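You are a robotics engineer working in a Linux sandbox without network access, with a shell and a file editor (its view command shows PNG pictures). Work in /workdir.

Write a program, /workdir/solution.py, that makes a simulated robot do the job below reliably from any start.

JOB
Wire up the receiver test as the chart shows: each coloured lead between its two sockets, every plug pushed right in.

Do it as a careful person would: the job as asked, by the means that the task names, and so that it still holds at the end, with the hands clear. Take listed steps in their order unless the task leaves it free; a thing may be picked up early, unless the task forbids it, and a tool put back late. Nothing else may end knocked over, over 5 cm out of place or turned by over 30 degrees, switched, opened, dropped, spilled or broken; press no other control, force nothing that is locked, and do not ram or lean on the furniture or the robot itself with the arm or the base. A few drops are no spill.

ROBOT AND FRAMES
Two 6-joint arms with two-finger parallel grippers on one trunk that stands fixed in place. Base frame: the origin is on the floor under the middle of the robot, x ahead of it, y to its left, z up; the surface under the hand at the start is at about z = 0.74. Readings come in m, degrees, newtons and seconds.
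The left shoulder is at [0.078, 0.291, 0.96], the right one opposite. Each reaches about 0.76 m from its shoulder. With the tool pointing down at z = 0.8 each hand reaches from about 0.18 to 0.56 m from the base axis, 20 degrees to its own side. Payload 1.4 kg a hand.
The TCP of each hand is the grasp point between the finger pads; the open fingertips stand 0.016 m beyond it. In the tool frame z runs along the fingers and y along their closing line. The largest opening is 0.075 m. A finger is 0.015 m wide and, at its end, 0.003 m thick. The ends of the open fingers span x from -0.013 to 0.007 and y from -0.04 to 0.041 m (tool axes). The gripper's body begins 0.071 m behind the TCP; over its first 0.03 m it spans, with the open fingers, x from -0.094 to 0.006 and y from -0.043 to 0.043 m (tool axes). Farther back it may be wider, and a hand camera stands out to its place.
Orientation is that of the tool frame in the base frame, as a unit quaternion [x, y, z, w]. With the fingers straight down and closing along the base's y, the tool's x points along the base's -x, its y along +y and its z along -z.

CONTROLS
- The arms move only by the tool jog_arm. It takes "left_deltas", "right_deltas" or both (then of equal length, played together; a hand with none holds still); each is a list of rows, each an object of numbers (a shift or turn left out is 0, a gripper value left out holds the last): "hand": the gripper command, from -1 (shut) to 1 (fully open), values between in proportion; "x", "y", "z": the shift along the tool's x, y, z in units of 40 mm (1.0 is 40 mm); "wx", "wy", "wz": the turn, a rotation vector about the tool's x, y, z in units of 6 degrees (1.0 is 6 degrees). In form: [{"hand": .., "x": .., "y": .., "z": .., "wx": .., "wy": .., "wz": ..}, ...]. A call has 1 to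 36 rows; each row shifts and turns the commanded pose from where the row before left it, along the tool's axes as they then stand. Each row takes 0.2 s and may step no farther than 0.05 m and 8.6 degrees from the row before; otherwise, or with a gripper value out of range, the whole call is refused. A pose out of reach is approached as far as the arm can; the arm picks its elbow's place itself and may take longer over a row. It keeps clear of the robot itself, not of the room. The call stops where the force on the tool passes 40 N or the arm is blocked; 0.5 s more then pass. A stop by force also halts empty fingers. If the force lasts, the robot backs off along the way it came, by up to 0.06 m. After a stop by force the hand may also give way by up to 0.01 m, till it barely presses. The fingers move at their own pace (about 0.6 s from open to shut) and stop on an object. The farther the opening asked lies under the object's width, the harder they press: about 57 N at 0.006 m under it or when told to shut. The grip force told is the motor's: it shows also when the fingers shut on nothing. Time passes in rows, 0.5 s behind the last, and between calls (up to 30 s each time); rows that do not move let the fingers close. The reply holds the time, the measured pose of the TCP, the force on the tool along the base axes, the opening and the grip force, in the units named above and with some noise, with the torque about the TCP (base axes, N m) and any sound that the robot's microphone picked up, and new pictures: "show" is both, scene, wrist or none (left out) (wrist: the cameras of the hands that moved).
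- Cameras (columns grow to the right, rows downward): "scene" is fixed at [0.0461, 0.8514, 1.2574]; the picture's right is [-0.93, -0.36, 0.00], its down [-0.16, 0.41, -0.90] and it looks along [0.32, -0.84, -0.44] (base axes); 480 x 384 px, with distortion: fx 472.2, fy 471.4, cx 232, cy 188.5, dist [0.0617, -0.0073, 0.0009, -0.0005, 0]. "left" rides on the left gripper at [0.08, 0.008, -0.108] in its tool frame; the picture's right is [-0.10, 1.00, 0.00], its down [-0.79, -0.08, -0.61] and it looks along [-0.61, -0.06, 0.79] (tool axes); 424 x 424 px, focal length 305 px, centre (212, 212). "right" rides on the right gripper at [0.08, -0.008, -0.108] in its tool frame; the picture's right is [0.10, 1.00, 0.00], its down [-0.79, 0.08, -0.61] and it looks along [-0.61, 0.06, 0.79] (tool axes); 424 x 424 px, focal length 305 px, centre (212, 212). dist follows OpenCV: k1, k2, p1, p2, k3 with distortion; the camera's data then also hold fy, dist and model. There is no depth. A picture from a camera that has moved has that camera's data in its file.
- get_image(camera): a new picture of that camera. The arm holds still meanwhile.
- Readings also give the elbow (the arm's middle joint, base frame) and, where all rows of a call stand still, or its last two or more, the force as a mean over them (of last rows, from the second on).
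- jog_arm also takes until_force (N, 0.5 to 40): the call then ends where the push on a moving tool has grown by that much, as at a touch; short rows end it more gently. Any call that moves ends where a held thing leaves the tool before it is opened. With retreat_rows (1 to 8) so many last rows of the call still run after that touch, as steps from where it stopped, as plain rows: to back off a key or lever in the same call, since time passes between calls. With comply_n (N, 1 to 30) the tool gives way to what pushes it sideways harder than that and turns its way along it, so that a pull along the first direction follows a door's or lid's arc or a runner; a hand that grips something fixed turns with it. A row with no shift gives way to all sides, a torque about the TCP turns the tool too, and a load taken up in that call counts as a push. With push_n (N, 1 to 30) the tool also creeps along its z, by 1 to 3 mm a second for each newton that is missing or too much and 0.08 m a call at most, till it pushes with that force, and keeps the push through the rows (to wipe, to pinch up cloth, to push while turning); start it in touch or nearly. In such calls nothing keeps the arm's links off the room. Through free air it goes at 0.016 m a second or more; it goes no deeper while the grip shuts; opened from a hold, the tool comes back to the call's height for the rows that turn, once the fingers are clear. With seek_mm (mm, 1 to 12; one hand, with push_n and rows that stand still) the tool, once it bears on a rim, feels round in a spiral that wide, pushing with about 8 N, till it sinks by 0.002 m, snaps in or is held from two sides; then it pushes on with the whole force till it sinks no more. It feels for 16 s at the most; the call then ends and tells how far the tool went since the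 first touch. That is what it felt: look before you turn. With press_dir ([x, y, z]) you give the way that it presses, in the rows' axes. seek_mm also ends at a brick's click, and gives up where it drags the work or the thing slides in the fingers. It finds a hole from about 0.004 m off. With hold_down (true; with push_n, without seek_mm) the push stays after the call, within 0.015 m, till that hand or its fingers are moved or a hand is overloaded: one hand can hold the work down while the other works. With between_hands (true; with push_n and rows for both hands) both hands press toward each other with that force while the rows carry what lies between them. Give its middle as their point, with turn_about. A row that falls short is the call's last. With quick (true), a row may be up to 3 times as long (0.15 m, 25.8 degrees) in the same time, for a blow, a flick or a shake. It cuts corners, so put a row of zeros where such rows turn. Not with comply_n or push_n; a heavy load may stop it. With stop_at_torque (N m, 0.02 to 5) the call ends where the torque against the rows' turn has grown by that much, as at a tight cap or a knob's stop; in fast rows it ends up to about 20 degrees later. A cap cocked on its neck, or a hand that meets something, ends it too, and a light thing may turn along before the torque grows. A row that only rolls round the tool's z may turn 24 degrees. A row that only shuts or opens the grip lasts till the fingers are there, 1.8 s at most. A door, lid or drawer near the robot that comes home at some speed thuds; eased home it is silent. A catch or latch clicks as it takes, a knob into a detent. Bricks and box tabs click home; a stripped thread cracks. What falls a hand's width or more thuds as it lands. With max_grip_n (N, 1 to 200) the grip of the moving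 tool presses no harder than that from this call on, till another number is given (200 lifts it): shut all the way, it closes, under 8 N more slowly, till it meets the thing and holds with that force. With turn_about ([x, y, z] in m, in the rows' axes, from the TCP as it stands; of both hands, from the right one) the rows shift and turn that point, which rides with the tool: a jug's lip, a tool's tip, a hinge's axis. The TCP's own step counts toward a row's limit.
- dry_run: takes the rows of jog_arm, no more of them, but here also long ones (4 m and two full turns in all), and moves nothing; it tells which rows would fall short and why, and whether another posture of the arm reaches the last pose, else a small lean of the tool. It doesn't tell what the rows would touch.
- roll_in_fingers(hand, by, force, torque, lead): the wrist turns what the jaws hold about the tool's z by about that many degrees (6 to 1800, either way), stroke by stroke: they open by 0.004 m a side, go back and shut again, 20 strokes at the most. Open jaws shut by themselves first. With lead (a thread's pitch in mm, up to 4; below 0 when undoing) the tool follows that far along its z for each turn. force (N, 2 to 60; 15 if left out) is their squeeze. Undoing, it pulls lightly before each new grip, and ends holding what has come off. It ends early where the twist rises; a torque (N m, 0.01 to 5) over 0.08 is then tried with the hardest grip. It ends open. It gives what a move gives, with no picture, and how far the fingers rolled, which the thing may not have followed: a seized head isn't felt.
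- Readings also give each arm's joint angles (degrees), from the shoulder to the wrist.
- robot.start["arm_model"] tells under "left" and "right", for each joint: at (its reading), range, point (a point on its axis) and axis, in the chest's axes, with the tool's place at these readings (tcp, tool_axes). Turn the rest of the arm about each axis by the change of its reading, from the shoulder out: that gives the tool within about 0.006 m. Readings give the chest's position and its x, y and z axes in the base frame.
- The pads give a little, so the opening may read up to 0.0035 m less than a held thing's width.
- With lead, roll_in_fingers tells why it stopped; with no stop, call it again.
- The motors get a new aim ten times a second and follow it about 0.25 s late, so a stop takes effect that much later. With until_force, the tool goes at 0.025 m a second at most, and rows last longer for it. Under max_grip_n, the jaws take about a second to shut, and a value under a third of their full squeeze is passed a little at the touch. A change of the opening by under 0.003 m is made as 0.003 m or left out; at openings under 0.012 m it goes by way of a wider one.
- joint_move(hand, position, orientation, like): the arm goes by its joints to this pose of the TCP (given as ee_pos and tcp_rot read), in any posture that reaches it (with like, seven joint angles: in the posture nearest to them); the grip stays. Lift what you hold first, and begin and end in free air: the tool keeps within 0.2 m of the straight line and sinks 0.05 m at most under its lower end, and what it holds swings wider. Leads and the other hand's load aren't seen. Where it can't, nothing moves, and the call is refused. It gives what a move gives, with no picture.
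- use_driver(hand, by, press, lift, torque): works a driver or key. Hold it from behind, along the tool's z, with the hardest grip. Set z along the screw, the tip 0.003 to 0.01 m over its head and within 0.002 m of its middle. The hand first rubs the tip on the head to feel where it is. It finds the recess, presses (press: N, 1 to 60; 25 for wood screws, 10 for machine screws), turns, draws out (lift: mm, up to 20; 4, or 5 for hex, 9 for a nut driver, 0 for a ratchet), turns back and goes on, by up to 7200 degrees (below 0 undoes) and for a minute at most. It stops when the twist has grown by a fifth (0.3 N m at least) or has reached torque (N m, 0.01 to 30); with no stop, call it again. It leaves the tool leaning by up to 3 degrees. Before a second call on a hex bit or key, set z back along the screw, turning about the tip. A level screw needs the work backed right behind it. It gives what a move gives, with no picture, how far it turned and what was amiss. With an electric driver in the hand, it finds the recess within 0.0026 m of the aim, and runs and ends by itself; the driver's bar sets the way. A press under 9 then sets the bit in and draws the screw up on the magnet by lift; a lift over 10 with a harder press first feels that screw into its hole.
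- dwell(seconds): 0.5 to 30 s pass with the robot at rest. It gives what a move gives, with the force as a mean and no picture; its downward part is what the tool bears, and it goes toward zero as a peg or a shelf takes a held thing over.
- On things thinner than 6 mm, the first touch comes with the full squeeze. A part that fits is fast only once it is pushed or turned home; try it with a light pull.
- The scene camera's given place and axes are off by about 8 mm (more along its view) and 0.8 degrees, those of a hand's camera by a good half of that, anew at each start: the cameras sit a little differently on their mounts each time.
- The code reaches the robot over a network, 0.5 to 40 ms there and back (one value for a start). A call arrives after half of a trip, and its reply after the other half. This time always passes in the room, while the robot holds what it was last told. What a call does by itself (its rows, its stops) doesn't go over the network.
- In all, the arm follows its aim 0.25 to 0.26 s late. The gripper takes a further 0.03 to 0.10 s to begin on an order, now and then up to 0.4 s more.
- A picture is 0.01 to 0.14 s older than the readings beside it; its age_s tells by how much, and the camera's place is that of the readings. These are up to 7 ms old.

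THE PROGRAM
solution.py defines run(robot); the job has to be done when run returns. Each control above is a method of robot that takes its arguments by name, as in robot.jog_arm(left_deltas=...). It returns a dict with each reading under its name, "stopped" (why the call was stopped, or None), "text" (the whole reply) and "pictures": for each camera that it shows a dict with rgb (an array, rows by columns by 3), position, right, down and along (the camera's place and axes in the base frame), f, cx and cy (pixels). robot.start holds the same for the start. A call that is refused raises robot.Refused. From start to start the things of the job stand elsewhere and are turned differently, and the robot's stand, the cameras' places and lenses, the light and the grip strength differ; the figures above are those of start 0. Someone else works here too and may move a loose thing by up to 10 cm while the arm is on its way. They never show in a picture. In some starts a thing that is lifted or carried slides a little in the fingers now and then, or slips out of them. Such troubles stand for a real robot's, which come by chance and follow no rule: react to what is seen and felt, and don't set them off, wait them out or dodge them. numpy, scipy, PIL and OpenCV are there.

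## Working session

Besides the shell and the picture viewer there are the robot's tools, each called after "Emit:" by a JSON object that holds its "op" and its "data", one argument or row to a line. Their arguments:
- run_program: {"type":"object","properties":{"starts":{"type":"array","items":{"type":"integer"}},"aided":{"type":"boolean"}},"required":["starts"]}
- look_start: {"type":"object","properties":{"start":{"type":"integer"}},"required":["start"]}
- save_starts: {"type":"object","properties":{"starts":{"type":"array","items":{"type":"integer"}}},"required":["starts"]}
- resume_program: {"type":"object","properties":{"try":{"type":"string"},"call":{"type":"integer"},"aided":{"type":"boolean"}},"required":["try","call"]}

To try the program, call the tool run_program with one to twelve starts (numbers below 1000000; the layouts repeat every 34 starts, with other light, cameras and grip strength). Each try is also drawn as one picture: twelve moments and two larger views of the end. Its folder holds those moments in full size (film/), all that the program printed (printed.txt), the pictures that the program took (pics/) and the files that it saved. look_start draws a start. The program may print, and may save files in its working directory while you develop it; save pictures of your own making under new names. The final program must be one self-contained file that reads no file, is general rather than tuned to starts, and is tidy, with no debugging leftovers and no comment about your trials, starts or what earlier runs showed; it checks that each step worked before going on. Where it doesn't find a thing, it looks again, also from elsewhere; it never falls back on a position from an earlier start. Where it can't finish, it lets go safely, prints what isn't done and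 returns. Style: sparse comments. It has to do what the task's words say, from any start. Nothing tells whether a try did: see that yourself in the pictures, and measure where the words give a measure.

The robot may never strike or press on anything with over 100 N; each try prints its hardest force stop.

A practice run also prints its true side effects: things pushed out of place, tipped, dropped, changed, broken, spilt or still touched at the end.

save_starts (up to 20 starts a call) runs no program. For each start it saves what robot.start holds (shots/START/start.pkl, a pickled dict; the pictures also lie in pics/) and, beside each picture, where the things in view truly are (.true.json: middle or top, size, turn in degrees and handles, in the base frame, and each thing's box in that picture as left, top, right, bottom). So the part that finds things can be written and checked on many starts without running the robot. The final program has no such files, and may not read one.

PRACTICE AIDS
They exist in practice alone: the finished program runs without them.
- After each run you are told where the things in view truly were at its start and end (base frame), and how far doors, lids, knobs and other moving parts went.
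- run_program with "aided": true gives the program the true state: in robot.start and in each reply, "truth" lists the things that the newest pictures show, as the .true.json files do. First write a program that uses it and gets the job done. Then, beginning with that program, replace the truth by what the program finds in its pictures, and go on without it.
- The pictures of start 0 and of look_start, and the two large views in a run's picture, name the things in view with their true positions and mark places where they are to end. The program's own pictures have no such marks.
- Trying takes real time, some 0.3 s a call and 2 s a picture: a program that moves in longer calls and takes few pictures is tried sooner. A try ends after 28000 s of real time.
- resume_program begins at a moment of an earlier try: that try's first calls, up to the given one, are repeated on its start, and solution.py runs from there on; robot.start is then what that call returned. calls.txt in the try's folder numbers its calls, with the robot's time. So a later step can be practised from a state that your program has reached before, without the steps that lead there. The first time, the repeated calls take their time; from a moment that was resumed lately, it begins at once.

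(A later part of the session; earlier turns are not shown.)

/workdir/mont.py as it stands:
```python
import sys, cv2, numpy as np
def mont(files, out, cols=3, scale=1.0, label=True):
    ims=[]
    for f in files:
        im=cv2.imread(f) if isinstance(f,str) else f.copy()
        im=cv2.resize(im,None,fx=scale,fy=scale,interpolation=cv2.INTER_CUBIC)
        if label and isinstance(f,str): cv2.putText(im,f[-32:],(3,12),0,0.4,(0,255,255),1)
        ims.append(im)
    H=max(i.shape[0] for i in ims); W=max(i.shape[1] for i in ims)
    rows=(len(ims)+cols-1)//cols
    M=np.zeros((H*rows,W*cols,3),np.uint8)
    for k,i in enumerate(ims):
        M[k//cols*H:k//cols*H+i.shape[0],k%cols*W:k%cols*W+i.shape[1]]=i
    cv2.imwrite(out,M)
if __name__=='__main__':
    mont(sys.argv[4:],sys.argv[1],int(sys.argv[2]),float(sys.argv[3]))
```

```bash
cd /workdir; python3 - <<'E'
import json,pickle,numpy as np
for s in range(34):
    T={}
    for c in ('scene','left','right'):
        for t in json.load(open(f'shots/{s}/pics/000_{c}.true.json'))['things']:
            T[(t['name'],tuple(t['centre']))]=t
    d=pickle.load(open(f'shots/{s}/start.pkl','rb'))
    pl=sorted([(k[1][1],k[0].split()[0],k[1][0],k[1][2],t.get('yaw')) for k,t in T.items() if 'plug' in k[0]],reverse=True)
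    print(s,d['left_ee_pos'],d['right_ee_pos'],d['chest position'],len(pl),pl[0],pl[-1],''.join(p[1][0] if p[1]!='black' else 'k' for p in pl), set(k[0] for k in T if 'plug' not in k[0] and 'lead' not in k[0]))
E
python3 mont.py v/c.png 4 1 shots/{13,14,15,16,17,18,19,20,21,22,23,24}/pics/000_scene.png; python3 mont.py v/d.png 4 1 shots/{25,26,27,28,29,30,31,32,33}/pics/000_scene.png;  python3 mont.py v/b.png 4 1 shots/{1,2,3,4,5,6}/pics/000_{right,left}.png
```

```text
0 [0.2941, 0.1603, 1.0057] [0.2664, -0.0546, 1.0062] [-0.0001, -0.0001, 0.9601] 10 (0.331, 'red', 0.332, 0.756, -90.0) (-0.167, 'green', 0.329, 0.756, -90.0) rryykkbbgg set()
1 [0.2599, 0.0833, 1.0053] [0.2805, -0.178, 1.0052] [0.0, 0.0001, 0.9599] 10 (0.229, 'red', 0.38, 0.756, -91.0) (-0.269, 'green', 0.371, 0.756, -91.0) rryykkbbgg set()
2 [0.3229, 0.2307, 1.0058] [0.2933, -0.415, 1.0024] [-0.0001, -0.0001, 0.9601] 10 (0.393, 'red', 0.469, 0.756, -90.0) (-0.105, 'green', 0.467, 0.756, -90.0) rryykkbbgg set()
3 [0.2942, 0.1603, 1.0057] [0.2627, -0.0766, 1.0059] [0.0001, 0.0001, 0.9601] 10 (0.321, 'red', 0.37, 0.756, -93.0) (-0.176, 'green', 0.342, 0.756, -93.0) rryykkbbgg set()
4 [0.2782, 0.2763, 1.0253] [0.2727, -0.0114, 1.0071] [0.0001, -0.0001, 0.9601] 10 (0.383, 'red', 0.324, 0.756, -89.0) (-0.115, 'green', 0.33, 0.756, -89.0) rryykkbbgg set()
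5 [0.2671, 0.0534, 1.0068] [0.297, -0.1516, 1.0062] [-0.0002, 0.0002, 0.9599] 10 (0.243, 'red', 0.371, 0.756, -90.0) (-0.255, 'green', 0.373, 0.756, -90.0) rryykkbbgg set()
6 [0.2913, 0.1662, 1.0053] [0.2906, -0.4226, 1.0041] [0.0, -0.0, 0.9601] 10 (0.371, 'red', 0.474, 0.756, -89.0) (-0.127, 'green', 0.485, 0.756, -89.0) rryykkbbgg set()
7 [0.3056, 0.3025, 1.0056] [0.3032, -0.251, 1.0057] [0.0002, 0.0001, 0.9599] 10 (0.185, 'red', 0.342, 0.756, -91.0) (-0.313, 'green', 0.332, 0.756, -91.0) rryykkbbgg set()
8 [0.3123, 0.2405, 1.0055] [0.2926, -0.4134, 1.0028] [0.0002, 0.0001, 0.96] 10 (0.381, 'red', 0.431, 0.756, -89.0) (-0.117, 'green', 0.439, 0.756, -89.0) rryykkbbgg set()
9 [0.2762, 0.4408, 1.0039] [0.2911, -0.1631, 1.0063] [-0.0001, -0.0, 0.9598] 10 (0.246, 'red', 0.435, 0.756, -89.0) (-0.252, 'green', 0.441, 0.756, -89.0) rryykkbbgg set()
10 [0.2787, 0.4387, 1.004] [0.2801, -0.1817, 1.0058] [0.0, 0.0, 0.9601] 10 (0.242, 'red', 0.429, 0.756, -90.0) (-0.256, 'green', 0.426, 0.756, -90.0) rryykkbbgg set()
11 [0.2625, 0.0776, 1.0063] [0.3085, -0.1264, 1.0062] [0.0, 0.0001, 0.96] 10 (0.266, 'red', 0.322, 0.756, -89.0) (-0.232, 'green', 0.331, 0.756, -89.0) rryykkbbgg set()
12 [0.2818, 0.4363, 1.0034] [0.2946, -0.1523, 1.0056] [0.0001, 0.0001, 0.9601] 10 (0.24, 'red', 0.383, 0.756, -91.0) (-0.258, 'green', 0.378, 0.756, -91.0) rryykkbbgg set()
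13 [0.2687, 0.0522, 1.0064] [0.3407, -0.2402, 1.0058] [-0.0, -0.0, 0.9599] 10 (0.168, 'red', 0.386, 0.756, -90.0) (-0.33, 'green', 0.386, 0.756, -90.0) rryykkbbgg set()
14 [0.291, 0.4131, 1.0031] [0.2214, -0.502, 1.0053] [-0.0, -0.0001, 0.9601] 10 (0.193, 'red', 0.423, 0.756, -88.0) (-0.305, 'green', 0.44, 0.756, -88.0) rryykkbbgg set()
15 [0.3084, 0.1323, 1.006] [0.2966, -0.1499, 1.0055] [0.0001, 0.0001, 0.96] 10 (0.278, 'red', 0.423, 0.756, -94.0) (-0.218, 'green', 0.387, 0.756, -94.0) rryykkbbgg set()
16 [0.301, 0.1442, 1.0056] [0.2821, -0.4342, 1.0031] [0.0, -0.0, 0.9601] 10 (0.347, 'red', 0.447, 0.756, -92.0) (-0.151, 'green', 0.428, 0.756, -92.0) rryykkbbgg set()
17 [0.3041, 0.1425, 1.0062] [0.2669, -0.06, 1.0059] [-0.0001, 0.0, 0.96] 10 (0.331, 'red', 0.385, 0.756, -90.0) (-0.167, 'green', 0.382, 0.756, -90.0) rryykkbbgg set()
18 [0.2818, 0.2764, 1.0277] [0.3977, -0.2984, 0.8847] [0.0001, 0.0001, 0.96] 10 (0.386, 'red', 0.36, 0.756, -93.0) (-0.112, 'green', 0.332, 0.756, -93.0) rryykkbbgg set()
19 [0.2478, 0.4798, 1.0037] [0.2756, -0.4442, 1.0044] [-0.0, -0.0, 0.9599] 10 (0.321, 'red', 0.468, 0.756, -90.0) (-0.229, 'white', 0.47, 0.756, -90.0) rryykkbggw set()
20 [0.2648, 0.0682, 1.006] [0.2863, -0.1734, 1.0059] [-0.0001, -0.0, 0.9599] 10 (0.227, 'red', 0.398, 0.756, -91.0) (-0.271, 'green', 0.388, 0.756, -91.0) rryykkbbgg set()
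21 [0.2817, 0.1789, 1.0057] [0.2555, -0.0976, 1.0056] [-0.0001, 0.0001, 0.9601] 10 (0.322, 'red', 0.371, 0.756, -90.0) (-0.176, 'green', 0.371, 0.756, -90.0) rryykkbbgg set()
22 [0.3054, 0.1313, 1.0063] [0.2599, -0.0865, 1.0062] [0.0002, 0.0001, 0.9601] 10 (0.28, 'red', 0.33, 0.756, -89.0) (-0.218, 'green', 0.336, 0.756, -89.0) rryykkbbgg set()
23 [0.3098, 0.1227, 1.0065] [0.2542, -0.0981, 1.0069] [0.0001, -0.0, 0.9601] 10 (0.276, 'red', 0.416, 0.756, -93.0) (-0.221, 'green', 0.392, 0.756, -93.0) rryykkbbgg set()
24 [0.2871, 0.1716, 1.0055] [0.2635, -0.0718, 1.0059] [0.0, 0.0001, 0.9601] 10 (0.332, 'red', 0.47, 0.756, -94.0) (-0.165, 'green', 0.439, 0.756, -94.0) rryykkbbgg set()
25 [0.2916, 0.4133, 1.0019] [0.2218, -0.5026, 1.0049] [-0.0001, -0.0001, 0.9598] 10 (0.18, 'red', 0.471, 0.756, -90.0) (-0.318, 'green', 0.468, 0.756, -90.0) rryykkbbgg set()
26 [0.2909, 0.1607, 1.0058] [0.279, -0.4391, 1.0049] [0.0001, 0.0002, 0.96] 10 (0.33, 'red', 0.431, 0.756, -91.0) (-0.168, 'green', 0.425, 0.756, -91.0) rryykkbbgg set()
27 [0.282, 0.1769, 1.0052] [0.2611, -0.0752, 1.0063] [-0.0003, -0.0001, 0.9601] 10 (0.328, 'red', 0.412, 0.756, -93.0) (-0.169, 'green', 0.385, 0.756, -93.0) rryykkbbgg set()
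28 [0.2955, 0.4078, 1.005] [0.2991, -0.2573, 1.0058] [0.0, 0.0001, 0.9601] 10 (0.173, 'red', 0.458, 0.756, -91.0) (-0.325, 'green', 0.447, 0.756, -91.0) rryykkbbgg set()
29 [0.2189, 0.5042, 1.0043] [0.2957, -0.4122, 1.0039] [0.0001, -0.0, 0.9601] 10 (0.389, 'red', 0.458, 0.756, -93.0) (-0.108, 'green', 0.43, 0.756, -93.0) rryykkbbgg set()
30 [0.242, 0.1247, 1.034] [0.3091, -0.1252, 1.0057] [0.0001, -0.0001, 0.96] 10 (0.296, 'red', 0.358, 0.756, -91.0) (-0.202, 'green', 0.35, 0.756, -91.0) rryykkbbgg set()
31 [0.2625, 0.0793, 1.0062] [0.2565, -0.0942, 1.0056] [0.0001, 0.0, 0.9599] 10 (0.269, 'red', 0.371, 0.756, -89.0) (-0.229, 'green', 0.382, 0.756, -89.0) rryykkbbgg set()
32 [0.2636, 0.4585, 1.0041] [0.2557, -0.0977, 1.0056] [-0.0, 0.0001, 0.96] 10 (0.276, 'red', 0.424, 0.756, -89.0) (-0.222, 'green', 0.434, 0.756, -89.0) rryykkbbgg set()
33 [0.3266, 0.2225, 1.0058] [0.2625, -0.0685, 1.0056] [-0.0001, 0.0001, 0.9599] 10 (0.382, 'red', 0.426, 0.756, -89.0) (-0.116, 'green', 0.435, 0.756, -89.0) rryykkbbgg set()
```

View /workdir/v/c.png

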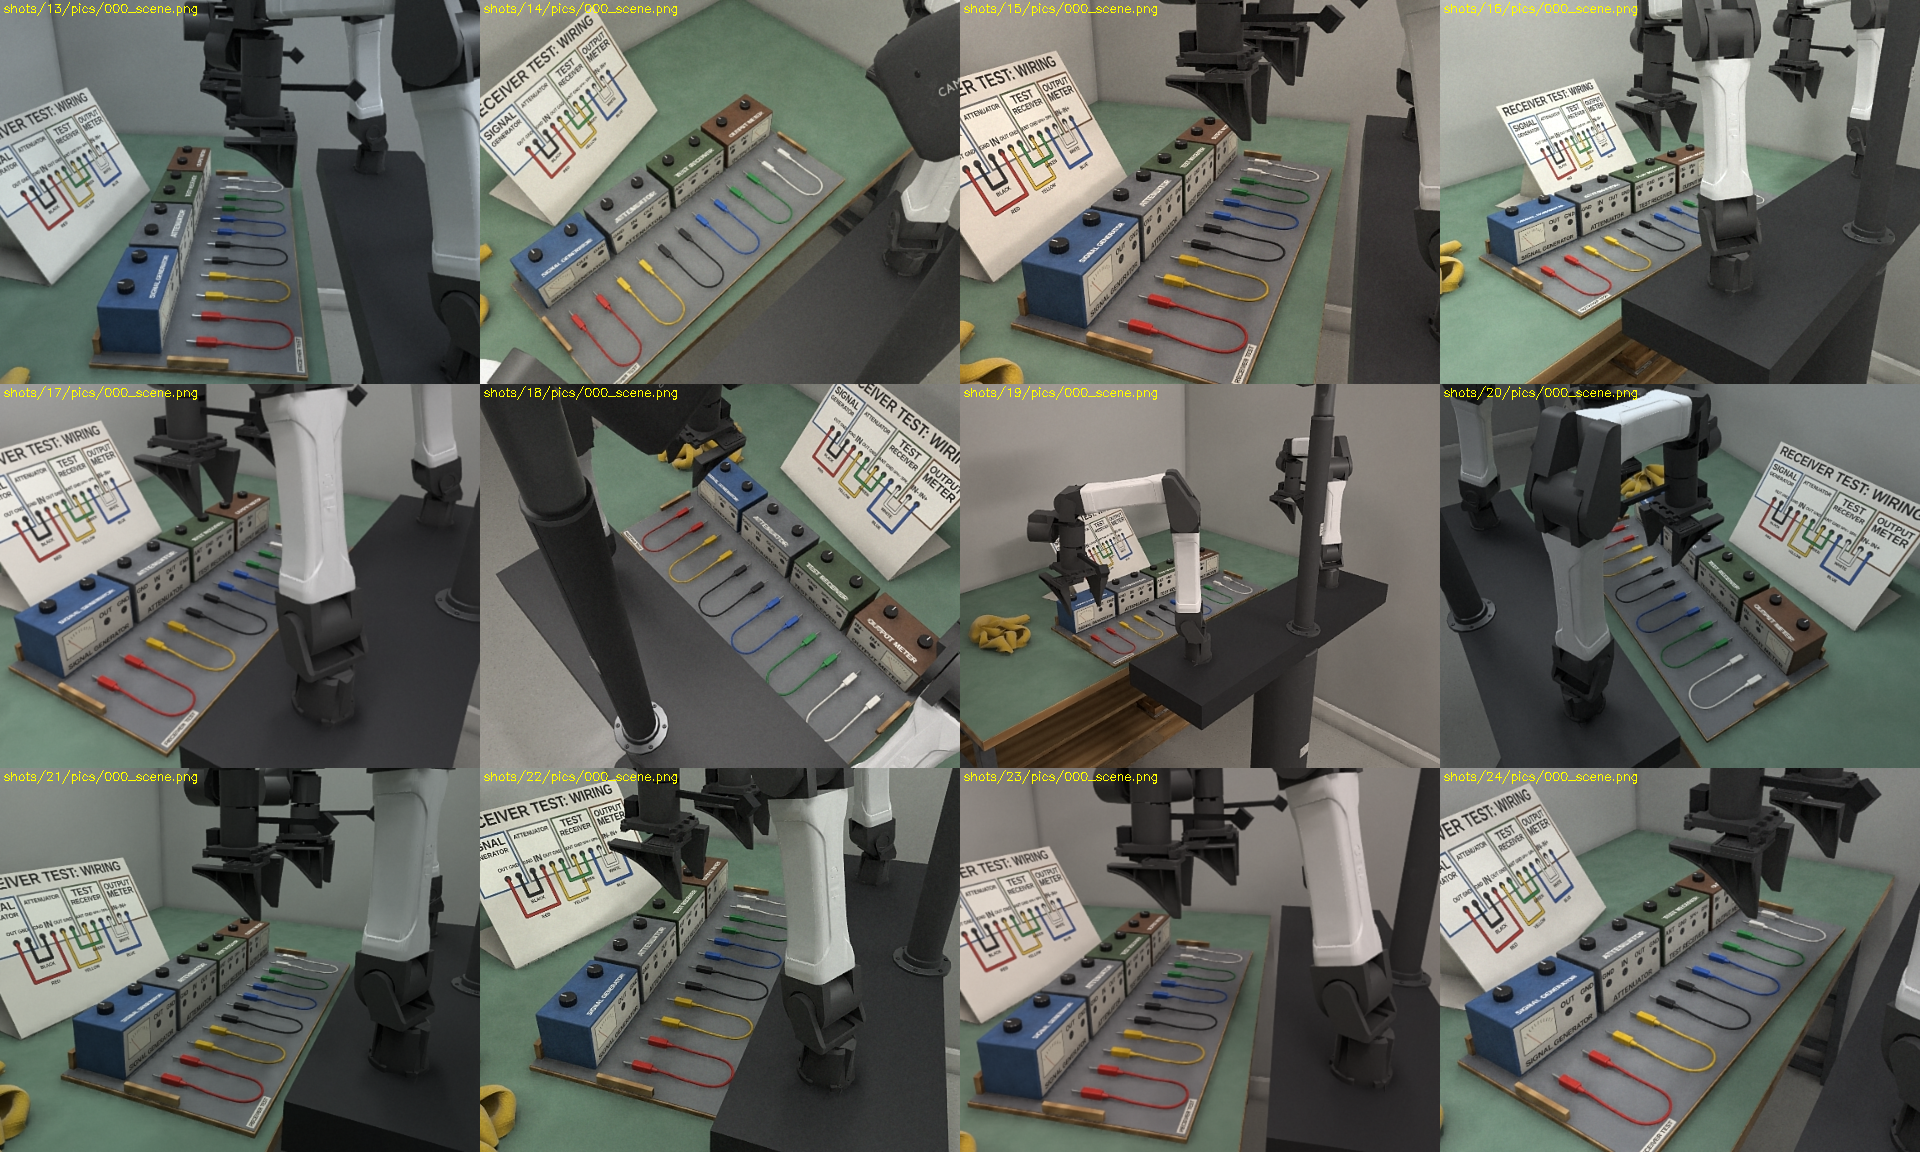

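View /workdir/v/b.png

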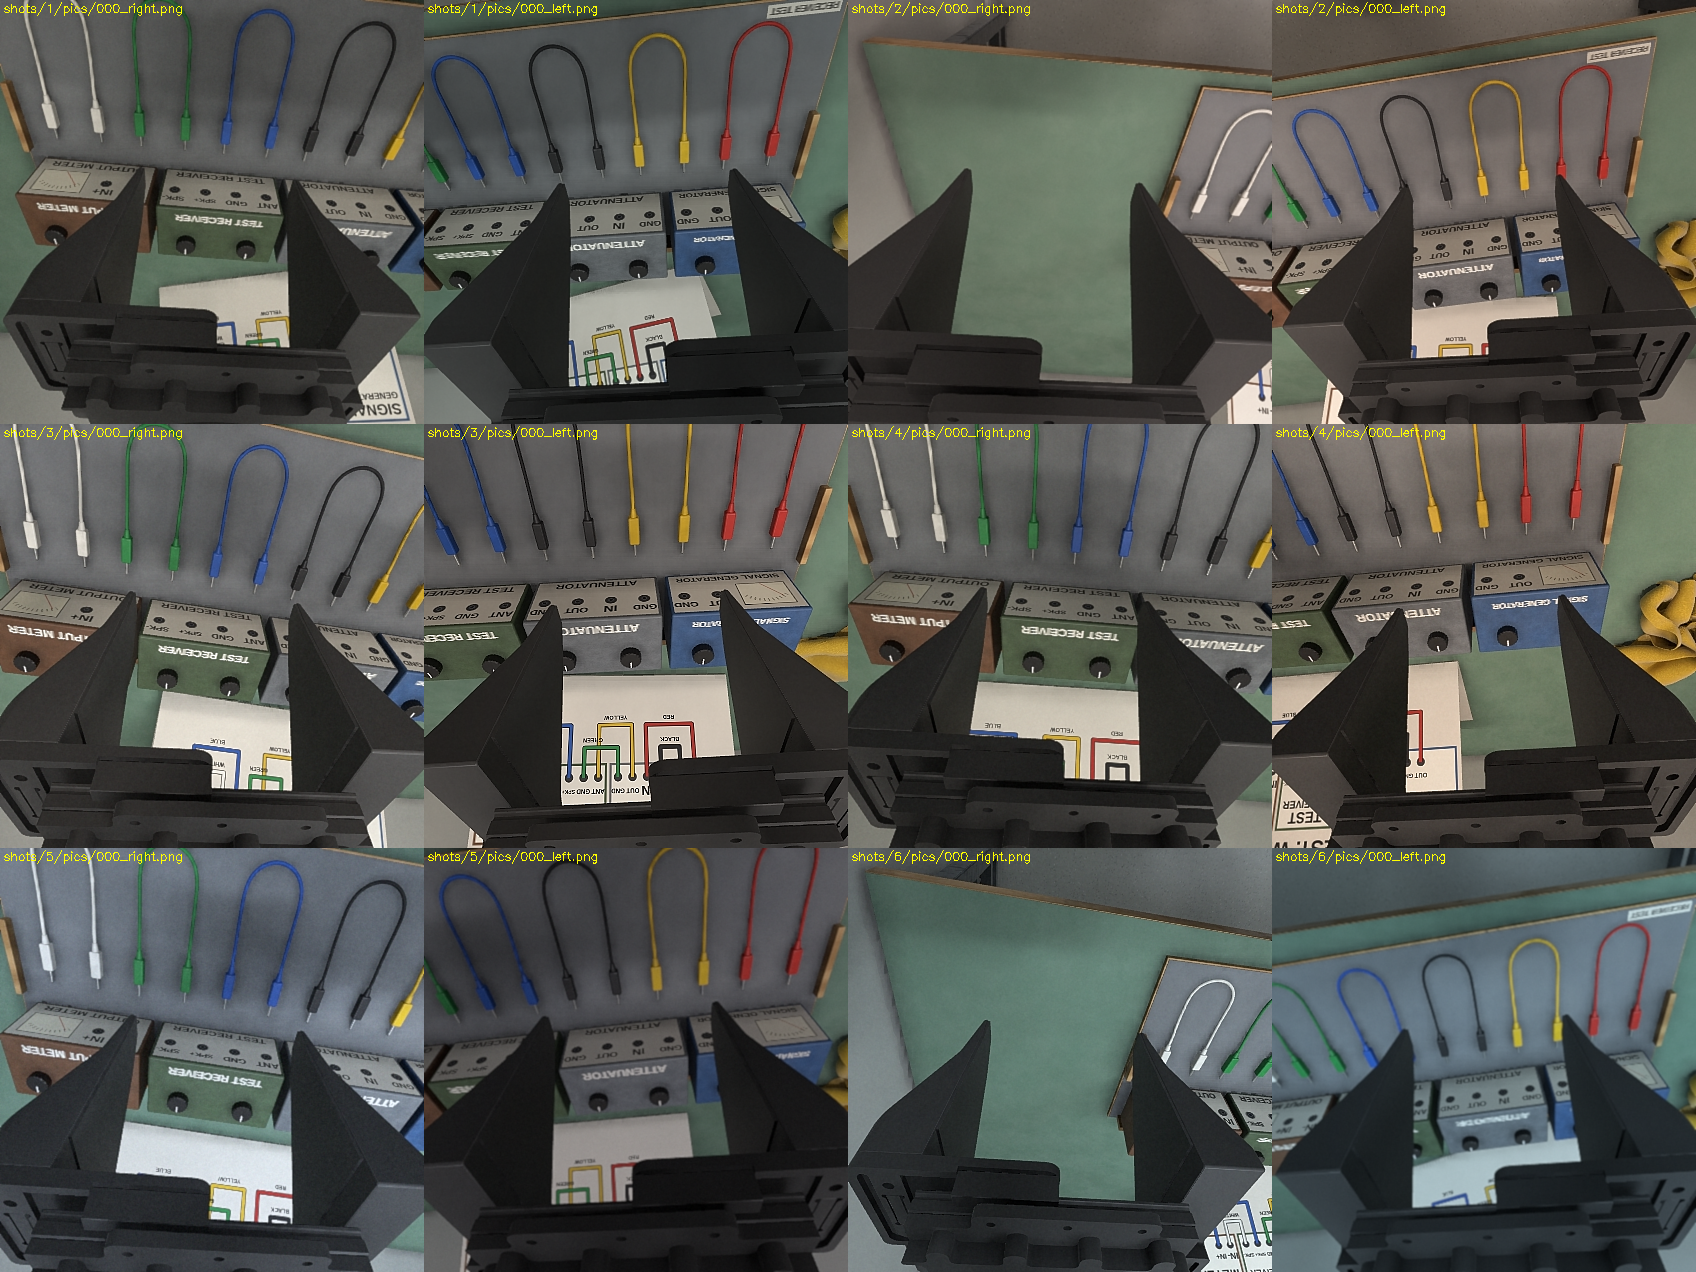

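```bash
cd /workdir; mkdir -p dev; cat > dev/base.py <<'E'
import pickle, time
import numpy as np, cv2
from scipy.spatial.transform import Rotation as Rot
np.set_printoptions(precision=4, suppress=True, linewidth=160)

def tool_rot(pitch, yaw=0.0):
    return (Rot.from_euler('z', yaw, degrees=True) * Rot.from_euler('y', 180 - pitch, degrees=True)).as_matrix()

class Arm:
    def __init__(s, robot, side):
        s.robot, s.side = robot, side
        s.take(robot.start)
        s.cp, s.cR = s.p.copy(), s.R.copy()
        s.n = 0
    def take(s, r):
        s.r = r
        s.p = np.array(r[s.side + '_ee_pos']); s.R = Rot.from_quat(r[s.side + '_tcp_rot']).as_matrix()
        s.F = np.array(r[s.side + '_contact_force']); s.gap = r[s.side + '_finger_gap']
    def rows(s, p, R, step=0.03, turn=6.0, hand=None):
        d = p - s.cp; w = Rot.from_matrix(s.cR.T @ R).as_rotvec()
        n = max(1, int(np.ceil(max(np.linalg.norm(d) / step, np.degrees(np.linalg.norm(w)) / turn))))
        out = []; Rk = s.cR
        for k in range(n):
            t = Rk.T @ d / n / 0.04; u = np.degrees(w / n) / 6
            row = dict(zip(('x', 'y', 'z', 'wx', 'wy', 'wz'), map(float, (*t, *u))))
            if hand is not None: row['hand'] = hand
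            out.append(row); Rk = Rk @ Rot.from_rotvec(w / n).as_matrix()
        return out
    def jog(s, rows, **kw):
        r = s.robot.jog_arm(**{s.side + '_deltas': rows}, **kw); s.take(r); return r
    def go(s, p, R=None, step=0.03, hand=None, still=0, **kw):
        p = np.array(p, float); R = s.cR if R is None else R
        t0 = time.time()
        r = s.jog(s.rows(p, R, step, hand=hand) + [{}] * still, **kw)
        s.cp, s.cR = p, R
        print(s.side, 't', r['time'], 'cmd', p, 'err', (s.p - p) * 1000, 'rot', np.degrees(Rot.from_matrix(s.R @ R.T).as_rotvec()).round(1), 'F', s.F, 'gap', s.gap, r['stopped'], 'real %.1f' % (time.time() - t0))
        return r
    def shot(s, name):
        r = s.robot.get_image(camera=s.side)
        pickle.dump(r, open(f'{s.side}_{name}.pkl', 'wb'))
        return r
E
cat > dev/e1.py <<'E'
def run(robot):
    L, Rr = Arm(robot, 'left'), Arm(robot, 'right')
    r = Rr.go([0.28, -0.35, 1.0]); print(r['text'])
    r = L.shot('s'); print(r['text'], list(r.keys()))
    for k, (y, pitch, z, x) in enumerate([(0.25, 25, 0.88, 0.33), (0.25, 25, 0.81, 0.35), (0.15, 25, 0.81, 0.35), (0.05, 25, 0.81, 0.35),(0.05, 40, 0.86, 0.33),(0.15, 40, 0.86, 0.33), (0.1, 45, 0.95, 0.36)]):
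        L.go([x, y, z], tool_rot(pitch), still=2)
        L.shot(str(k))
        if k in (1, 2): robot.get_image(camera='scene')
    L.go([0.33, 0.2, 0.86], tool_rot(25), hand=-0.6, still=2)
    L.shot('closed')
    for d in np.eye(3):
        for k in range(6): L.go(L.cp + d * 0.001, still=1)
        for k in range(6): L.go(L.cp - d * 0.001, still=1)
    L.go([0.3, 0.35, 1.0], tool_rot(0))
    for k, (y, pitch, z, x) in enumerate([(-0.2, 25, 0.88, 0.33), (-0.2, 25, 0.81, 0.35), (-0.1, 25, 0.81, 0.35), (0.0, 25, 0.81, 0.35),(0.0, 40, 0.86, 0.33),(-0.15, 40, 0.86, 0.33)]):
        Rr.go([x, y, z], tool_rot(pitch), still=2)
        Rr.shot(str(k))
E
cat dev/base.py dev/e1.py > solution.py
```

```text
(no output)
```

Emit:
{"op": "run_program", "data": {
  "starts": [0],
  "aided": true
}}

```text
start 0: the program ran to its end; ended at 63 s after 69 calls; force stops 0; side effects: none; picture: runs/003_start0/film.png
truly, at the start (base frame, m): red test lead middle [0.244, 0.302, 0.753]; red banana plug middle [0.332, 0.331, 0.756], turned -90.0 degrees; red banana plug middle [0.331, 0.273, 0.756], turned -90.0 degrees; black test lead middle [0.243, 0.082, 0.753]; black banana plug middle [0.33, 0.111, 0.756], turned -90.0 degrees; black banana plug middle [0.33, 0.053, 0.756], turned -90.0 degrees; yellow test lead middle [0.243, 0.192, 0.753]; yellow banana plug middle [0.331, 0.221, 0.756], turned -90.0 degrees; yellow banana plug middle [0.331, 0.163, 0.756], turned -90.0 degrees; green test lead middle [0.241, -0.138, 0.753]; green banana plug middle [0.329, -0.109, 0.756], turned -90.0 degrees; green banana plug middle [0.329, -0.167, 0.756], turned -90.0 degrees; blue test lead middle [0.242, -0.028, 0.753]; blue banana plug middle [0.33,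 0.001, 0.756], turned -90.0 degrees; blue banana plug middle [0.329, -0.057, 0.756], turned -90.0 degrees; white test lead middle [0.241, -0.248, 0.753]
truly, at the end (base frame, m): red test lead middle [0.244, 0.302, 0.753]; red banana plug middle [0.332, 0.331, 0.756], turned -90.0 degrees; red banana plug middle [0.331, 0.273, 0.756], turned -90.0 degrees; black test lead middle [0.243, 0.082, 0.753]; black banana plug middle [0.33, 0.111, 0.756], turned -90.0 degrees; black banana plug middle [0.33, 0.053, 0.756], turned -90.0 degrees; yellow test lead middle [0.243, 0.192, 0.753]; yellow banana plug middle [0.331, 0.221, 0.756], turned -90.0 degrees; yellow banana plug middle [0.331, 0.163, 0.756], turned -90.0 degrees; green test lead middle [0.241, -0.138, 0.753]; green banana plug middle [0.329, -0.109, 0.756], turned -90.0 degrees; green banana plug middle [0.329, -0.167, 0.756], turned -90.0 degrees; blue test lead middle [0.242, -0.028, 0.753]; blue banana plug middle [0.33, 0.001, 0.756], turned -90.0 degrees; blue banana plug middle [0.329, -0.057, 0.756], turned -90.0 degrees; white test lead middle [0.241, -0.248, 0.753]
0.86 ] err [-0.9  1.1 -0.5] rot [ 0.   0.  -0.1] F [ 1.1  0.9 -0.5] gap 0.0146 None real 0.4
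left t 38.8 cmd [0.33 0.2  0.86] err [-0.9  1.8 -0.5] rot [ 0.   0.  -0.1] F [0.2 1.5 0.3] gap 0.0146 None real 0.4
left t 39.7 cmd [0.33  0.2   0.861] err [-0.9  1.6 -1.5] rot [ 0.  -0.1 -0.1] F [0.  0.6 0.3] gap 0.0146 None real 0.4
left t 40.6 cmd [0.33  0.2   0.862] err [-0.7  1.3 -2.3] rot [ 0.   0.  -0.1] F [-0.6  0.1  1. ] gap 0.0146 None real 0.4
left t 41.5 cmd [0.33  0.2   0.863] err [-1.3  1.6 -3.6] rot [ 0.   0.2 -0.1] F [-0.9  0.5  0. ] gap 0.0146 None real 0.6
left t 42.5 cmd [0.33  0.2   0.864] err [-1.8  1.8 -4.2] rot [ 0.   0.4 -0.2] F [ 0.4  0.4 -1.4] gap 0.0146 None real 0.4
left t 43.4 cmd [0.33  0.2   0.865] err [-2.9  1.8 -4.8] rot [ 0.1  0.5 -0.1] F [0.2 0.4 0.2] gap 0.0146 None real 0.4
left t 44.3 cmd [0.33  0.2   0.866] err [-2.7  1.9 -4.3] rot [ 0.1  0.5 -0.1] F [-0.3  0.  -0.3] gap 0.0146 None real 0.4
left t 45.2 cmd [0.33  0.2   0.865] err [-2.7  1.8 -3.2] rot [ 0.1  0.5 -0.1] F [-0.4 -0.5  0.1] gap 0.0146 None real 0.4
left t 46.1 cmd [0.33  0.2   0.864] err [-2.6  1.8 -2.2] rot [ 0.1  0.5 -0.1] F [-0.5 -0.4  0.4] gap 0.0146 None real 0.5
left t 47.1 cmd [0.33  0.2   0.863] err [-2.1  0.9 -1. ] rot [ 0.   0.4 -0.1] F [-0.7  0.6 -0.4] gap 0.0146 None real 0.6
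left t 48.0 cmd [0.33  0.2   0.862] err [-1.5  0.9  0.1] rot [ 0.   0.2 -0.1] F [-1.  -0.3 -0.1] gap 0.0146 None real 0.4
left t 48.9 cmd [0.33  0.2   0.861] err [-1.   0.3  1.2] rot [-0.1  0.2 -0.1] F [-0.9 -0.7 -0.1] gap 0.0146 None real 0.4
left t 49.8 cmd [0.33 0.2  0.86] err [-0.3  0.2  2. ] rot [-0.2 -0.1 -0. ] F [-0.6  0.1  0.8] gap 0.0146 None real 0.4
left t 51.7 cmd [0.3  0.35 1.  ] err [-1.2 -1.3 -0.7] rot [-0.  -0.2  0.2] F [-0.5 -0.9 -1. ] gap 0.0146 None real 0.9
right t 54.1 cmd [ 0.33 -0.2   0.88] err [1.1 0.1 2.7] rot [ 0.3 -0.4  0.2] F [ 0.2  0.2 -0.1] gap 0.075 None real 1.2
right t 55.6 cmd [ 0.35 -0.2   0.81] err [2.1 1.4 3.6] rot [ 0.2 -0.8 -0.2] F [-0.6  0.5  0.2] gap 0.075 None real 0.7
right t 57.3 cmd [ 0.35 -0.1   0.81] err [-0.1 -2.5 -0.2] rot [ 0.3 -0.1  0.2] F [-0.2 -0.9  0.4] gap 0.075 None real 0.8
right t 59.1 cmd [0.35 0.   0.81] err [-0.7 -2.1  1.4] rot [ 0.4 -0.1  0.2] F [-1.  -2.   1.1] gap 0.075 None real 0.8
right t 60.6 cmd [0.33 0.   0.86] err [ 0.5 -2.3 -3.5] rot [-0.5  0.8  0.1] F [ 0.4  0.  -0.2] gap 0.075 None real 0.7
right t 62.6 cmd [ 0.33 -0.15  0.86] err [ 0.2  0.3 -0.9] rot [-0.1  0.2 -0. ] F [0.2 0.1 0.2] gap 0.075 None real 0.9
```

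```bash
cd /workdir; ls runs/003_start0 runs/003_start0/pics; head -75 runs/003_start0/printed.txt | cut -c1-170; head -5 runs/003_start0/calls.txt | cut -c1-200
```

```text
runs/003_start0:
calls.txt
film
film.png
left_0.pkl
left_1.pkl
left_2.pkl
left_3.pkl
left_4.pkl
left_5.pkl
left_6.pkl
left_closed.pkl
left_s.pkl
pics
printed.txt
right_0.pkl
right_1.pkl
right_2.pkl
right_3.pkl
right_4.pkl
right_5.pkl
solution.py

runs/003_start0/pics:
000_left.json
000_left.png
000_right.json
000_right.png
000_scene.json
000_scene.png
002_left.json
002_left.png
004_left.json
004_left.png
007_left.json
007_left.png
008_scene.json
008_scene.png
010_left.json
010_left.png
011_scene.json
011_scene.png
013_left.json
013_left.png
015_left.json
015_left.png
018_left.json
018_left.png
020_left.json
020_left.png
022_left.json
022_left.png
068_right.json
068_right.png
070_right.json
070_right.png
073_right.json
073_right.png
075_right.json
075_right.png
077_right.json
077_right.png
080_right.json
080_right.png
right t 2.5 cmd [ 0.28 -0.35  1.  ] err [-3.5 -0.4 -0.3] rot [-0.5  0.2 -0.1] F [-1.5 -0.5 -0.9] gap 0.075 None real 1.2
time: 2.5
left_ee_pos: [0.2943, 0.1604, 1.0058]
left_tcp_rot: [0.001, 1.0, 0.003, 0.003]
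left_contact_force: [0.3, 0.7, 0.4]
left_torque: [0.01, -0.03, 0.02]
left_finger_gap: 0.075
left_finger_force: 0.1
left_joint angles: [26.9, 8.7, 0.0, 89.4, 81.8, 90.4, 26.8]
left_elbow: [0.1129, 0.2728, 1.221]
right_ee_pos: [0.2765, -0.3504, 0.9997]
right_tcp_rot: [-0.002, 1.0, 0.0, -0.003]
right_contact_force: [-1.5, -0.5, -0.9]
right_torque: [0.02, -0.04, -0.04]
right_finger_gap: 0.075
right_finger_force: 0.1
right_joint angles: [-10.9, -1.1, 0.0, 101.3, 80.2, 90.1, -11.0]
right_elbow: [0.0747, -0.3031, 1.2238]
right joints allow a turn about the tool's z of: [140.0, -110.0]
chest position: [-0.0001, -0.0001, 0.9601]
chest axes: [[1.0, 0.0, 0.0], [0.0, 1.0, 0.0], [0.0, 0.0, 1.0]]
taken ['stopped', 'text', 'taken', 'truth', 'pictures']
left t 4.7 cmd [0.33 0.25 0.88] err [-0.2 -1.2 -0.3] rot [-0.1  0.4  0.1] F [ 1.5 -0.9  0.2] gap 0.075 None real 1.0
left t 6.2 cmd [0.35 0.25 0.81] err [ 1.3 -1.3  3.1] rot [-0.  -0.4  0.2] F [0.1 0.  0.7] gap 0.075 None real 0.7
left t 8.0 cmd [0.35 0.15 0.81] err [0.  0.3 1.1] rot [-0.3 -0.3 -0.2] F [-0.5  0.7 -0.4] gap 0.075 None real 0.8
left t 9.7 cmd [0.35 0.05 0.81] err [ 0.6 -0.4  1.8] rot [-0.6 -0.2 -0.1] F [-0.6  1.2  0.2] gap 0.075 None real 0.8
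left t 11.3 cmd [0.33 0.05 0.86] err [ 0.5  0.1 -1.5] rot [-0.   0.7 -0.3] F [ 0.6 -1.  -0.9] gap 0.075 None real 0.8
left t 13.0 cmd [0.33 0.15 0.86] err [-0.3 -0.7 -0.4] rot [0.3 0.3 0.1] F [ 0.2 -1.1 -0.1] gap 0.075 None real 0.8
left t 14.8 cmd [0.36 0.1  0.95] err [-0.1  0.6 -0.6] rot [-0.3  0.1 -0.4] F [ 0.4  1.1 -1. ] gap 0.075 None real 0.9
left t 16.7 cmd [0.33 0.2  0.86] err [ 0.7 -2.8  2.7] rot [-0.  -0.5  0.2] F [-0.4  0.3  0. ] gap 0.0146 None real 0.9
left t 17.6 cmd [0.331 0.2   0.86 ] err [ 0.9 -1.7  2.7] rot [-0.  -0.7  0.2] F [-0.1  0.6  0.6] gap 0.0146 None real 0.5
left t 18.6 cmd [0.332 0.2   0.86 ] err [-0.1 -1.3  2.3] rot [-0.  -0.5  0.2] F [-0.4 -0.3  0.2] gap 0.0146 None real 0.4
left t 19.5 cmd [0.333 0.2   0.86 ] err [-1.7 -0.9  0.6] rot [-0.1 -0.2 -0. ] F [-0.8 -0.1  0.6] gap 0.0146 None real 0.7
left t 20.4 cmd [0.334 0.2   0.86 ] err [-2.6  0.1  0.2] rot [ 0.  -0.1  0. ] F [-0.3  0.   0.4] gap 0.0146 None real 0.4
left t 21.3 cmd [0.335 0.2   0.86 ] err [-2.9 -0.2 -0.6] rot [0. 0. 0.] F [-1.  -0.6 -1.2] gap 0.0146 None real 0.5
left t 22.2 cmd [0.336 0.2   0.86 ] err [-3.9 -0.2 -0.5] rot [0. 0. 0.] F [-1.   0.  -0.2] gap 0.0146 None real 0.4
left t 23.1 cmd [0.335 0.2   0.86 ] err [-2.8 -0.2 -0.5] rot [0. 0. 0.] F [-0.7  0.6  0.2] gap 0.0146 None real 0.4
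left t 24.1 cmd [0.334 0.2   0.86 ] err [-1.8 -0.2 -0.4] rot [0. 0. 0.] F [-0.5  0.  -0.8] gap 0.0146 None real 0.4
left t 25.0 cmd [0.333 0.2   0.86 ] err [-0.8 -0.2 -0.4] rot [0. 0. 0.] F [ 0.4 -0.5 -0.1] gap 0.0146 None real 0.6
left t 25.9 cmd [0.332 0.2   0.86 ] err [ 0.1 -0.3 -0.4] rot [0. 0. 0.] F [-0.1 -0.3  0.5] gap 0.0146 None real 0.4
left t 26.8 cmd [0.331 0.2   0.86 ] err [ 1.  -0.5 -0.2] rot [0. 0. 0.] F [ 1.8 -0.7  0.4] gap 0.0146 None real 0.4
left t 27.8 cmd [0.33 0.2  0.86] err [ 0.9 -0.4 -0.7] rot [ 0.1  0.  -0.1] F [0.7 0.  0.8] gap 0.0146 None real 0.4
left t 28.7 cmd [0.33  0.201 0.86 ] err [ 0.8 -0.6 -0.3] rot [ 0.  -0.1  0. ] F [ 0.2  0.4 -0.9] gap 0.0146 None real 0.4
left t 29.6 cmd [0.33  0.202 0.86 ] err [ 0.4 -0.8 -0.7] rot [0.1 0.  0. ] F [ 1.4 -0.3 -0.3] gap 0.0146 None real 0.4
left t 30.5 cmd [0.33  0.203 0.86 ] err [ 0.4 -1.8 -0.8] rot [0.1 0.  0. ] F [ 1.4 -1.   0.2] gap 0.0146 None real 0.7
left t 31.4 cmd [0.33  0.204 0.86 ] err [ 0.8 -0.8 -0.5] rot [0.1 0.  0.1] F [ 0.2 -0.7  0.7] gap 0.0146 None real 0.4
left t 32.4 cmd [0.33  0.205 0.86 ] err [ 0.6 -1.7 -0.7] rot [0.1 0.  0.1] F [-0.3 -0.4 -0.3] gap 0.0146 None real 0.4
left t 33.3 cmd [0.33  0.206 0.86 ] err [ 0.2 -0.8 -0.6] rot [0.2 0.  0.2] F [ 0.5 -1.   0.3] gap 0.0146 None real 0.4
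left t 34.2 cmd [0.33  0.205 0.86 ] err [ 0.1 -0.  -0.6] rot [0.2 0.  0. ] F [-0.1 -0.4 -1. ] gap 0.0146 None real 0.4
left t 35.1 cmd [0.33  0.204 0.86 ] err [ 0.1  0.2 -0.5] rot [ 0.2  0.  -0.1] F [-0.5  0.  -0.2] gap 0.0146 None real 0.4
left t 36.0 cmd [0.33  0.203 0.86 ] err [ 0.   0.9 -0.6] rot [ 0.2  0.  -0.1] F [ 0.7 -0.5 -0.7] gap 0.0146 None real 0.6
left t 37.0 cmd [0.33  0.202 0.86 ] err [-0.1  1.7 -0.5] rot [ 0.1  0.  -0.1] F [0.3 0.2 0.4] gap 0.0146 None real 0.5
left t 37.9 cmd [0.33  0.201 0.86 ] err [-0.9  1.1 -0.5] rot [ 0.   0.  -0.1] F [ 1.1  0.9 -0.5] gap 0.0146 None real 0.4
left t 38.8 cmd [0.33 0.2  0.86] err [-0.9  1.8 -0.5] rot [ 0.   0.  -0.1] F [0.2 1.5 0.3] gap 0.0146 None real 0.4
left t 39.7 cmd [0.33  0.2   0.861] err [-0.9  1.6 -1.5] rot [ 0.  -0.1 -0.1] F [0.  0.6 0.3] gap 0.0146 None real 0.4
left t 40.6 cmd [0.33  0.2   0.862] err [-0.7  1.3 -2.3] rot [ 0.   0.  -0.1] F [-0.6  0.1  1. ] gap 0.0146 None real 0.4
left t 41.5 cmd [0.33  0.2   0.863] err [-1.3  1.6 -3.6] rot [ 0.   0.2 -0.1] F [-0.9  0.5  0. ] gap 0.0146 None real 0.6
left t 42.5 cmd [0.33  0.2   0.864] err [-1.8  1.8 -4.2] rot [ 0.   0.4 -0.2] F [ 0.4  0.4 -1.4] gap 0.0146 None real 0.4
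left t 43.4 cmd [0.33  0.2   0.865] err [-2.9  1.8 -4.8] rot [ 0.1  0.5 -0.1] F [0.2 0.4 0.2] gap 0.0146 None real 0.4
left t 44.3 cmd [0.33  0.2   0.866] err [-2.7  1.9 -4.3] rot [ 0.1  0.5 -0.1] F [-0.3  0.  -0.3] gap 0.0146 None real 0.4
left t 45.2 cmd [0.33  0.2   0.865] err [-2.7  1.8 -3.2] rot [ 0.1  0.5 -0.1] F [-0.4 -0.5  0.1] gap 0.0146 None real 0.4
left t 46.1 cmd [0.33  0.2   0.864] err [-2.6  1.8 -2.2] rot [ 0.1  0.5 -0.1] F [-0.5 -0.4  0.4] gap 0.0146 None real 0.5
left t 47.1 cmd [0.33  0.2   0.863] err [-2.1  0.9 -1. ] rot [ 0.   0.4 -0.1] F [-0.7  0.6 -0.4] gap 0.0146 None real 0.6
left t 48.0 cmd [0.33  0.2   0.862] err [-1.5  0.9  0.1] rot [ 0.   0.2 -0.1] F [-1.  -0.3 -0.1] gap 0.0146 None real 0.4
left t 48.9 cmd [0.33  0.2   0.861] err [-1.   0.3  1.2] rot [-0.1  0.2 -0.1] F [-0.9 -0.7 -0.1] gap 0.0146 None real 0.4
left t 49.8 cmd [0.33 0.2  0.86] err [-0.3  0.2  2. ] rot [-0.2 -0.1 -0. ] F [-0.6  0.1  0.8] gap 0.0146 None real 0.4
left t 51.7 cmd [0.3  0.35 1.  ] err [-1.2 -1.3 -0.7] rot [-0.  -0.2  0.2] F [-0.5 -0.9 -1. ] gap 0.0146 None real 0.9
right t 54.1 cmd [ 0.33 -0.2   0.88] err [1.1 0.1 2.7] rot [ 0.3 -0.4  0.2] F [ 0.2  0.2 -0.1] gap 0.075 None real 1.2
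right t 55.6 cmd [ 0.35 -0.2   0.81] err [2.1 1.4 3.6] rot [ 0.2 -0.8 -0.2] F [-0.6  0.5  0.2] gap 0.075 None real 0.7
right t 57.3 cmd [ 0.35 -0.1   0.81] err [-0.1 -2.5 -0.2] rot [ 0.3 -0.1  0.2] F [-0.2 -0.9  0.4] gap 0.075 None real 0.8
right t 59.1 cmd [0.35 0.   0.81] err [-0.7 -2.1  1.4] rot [ 0.4 -0.1  0.2] F [-1.  -2.   1.1] gap 0.075 None real 0.8
right t 60.6 cmd [0.33 0.   0.86] err [ 0.5 -2.3 -3.5] rot [-0.5  0.8  0.1] F [ 0.4  0.  -0.2] gap 0.075 None real 0.7
right t 62.6 cmd [ 0.33 -0.15  0.86] err [ 0.2  0.3 -0.9] rot [-0.1  0.2 -0. ] F [0.2 0.1 0.2] gap 0.075 None real 0.9
1 2.5 s jog_arm
2 2.5 s get_image
3 4.7 s jog_arm
4 4.7 s get_image
5 6.2 s jog_arm
```

```bash
cd /workdir; P=runs/003_start0/pics; python3 mont.py v/a.png 3 1.4 $P/{004,007,010,013,015,020,022}_left.png $P/{070,073}_right.png;  python3 mont.py v/b.png 2 2 $P/{008,011}_scene.png; cat $P/007_left.json
```

```text
{"position": [0.2337, 0.2565, 0.8761], "right": [0.0844, 0.9956, 0.0423], "down": [0.4476, -0.0758, 0.8909], "along": [0.8903, -0.0562, -0.4521], "f": 305.0, "cx": 212.0, "cy": 212.0, "age_s": 0.053}
```

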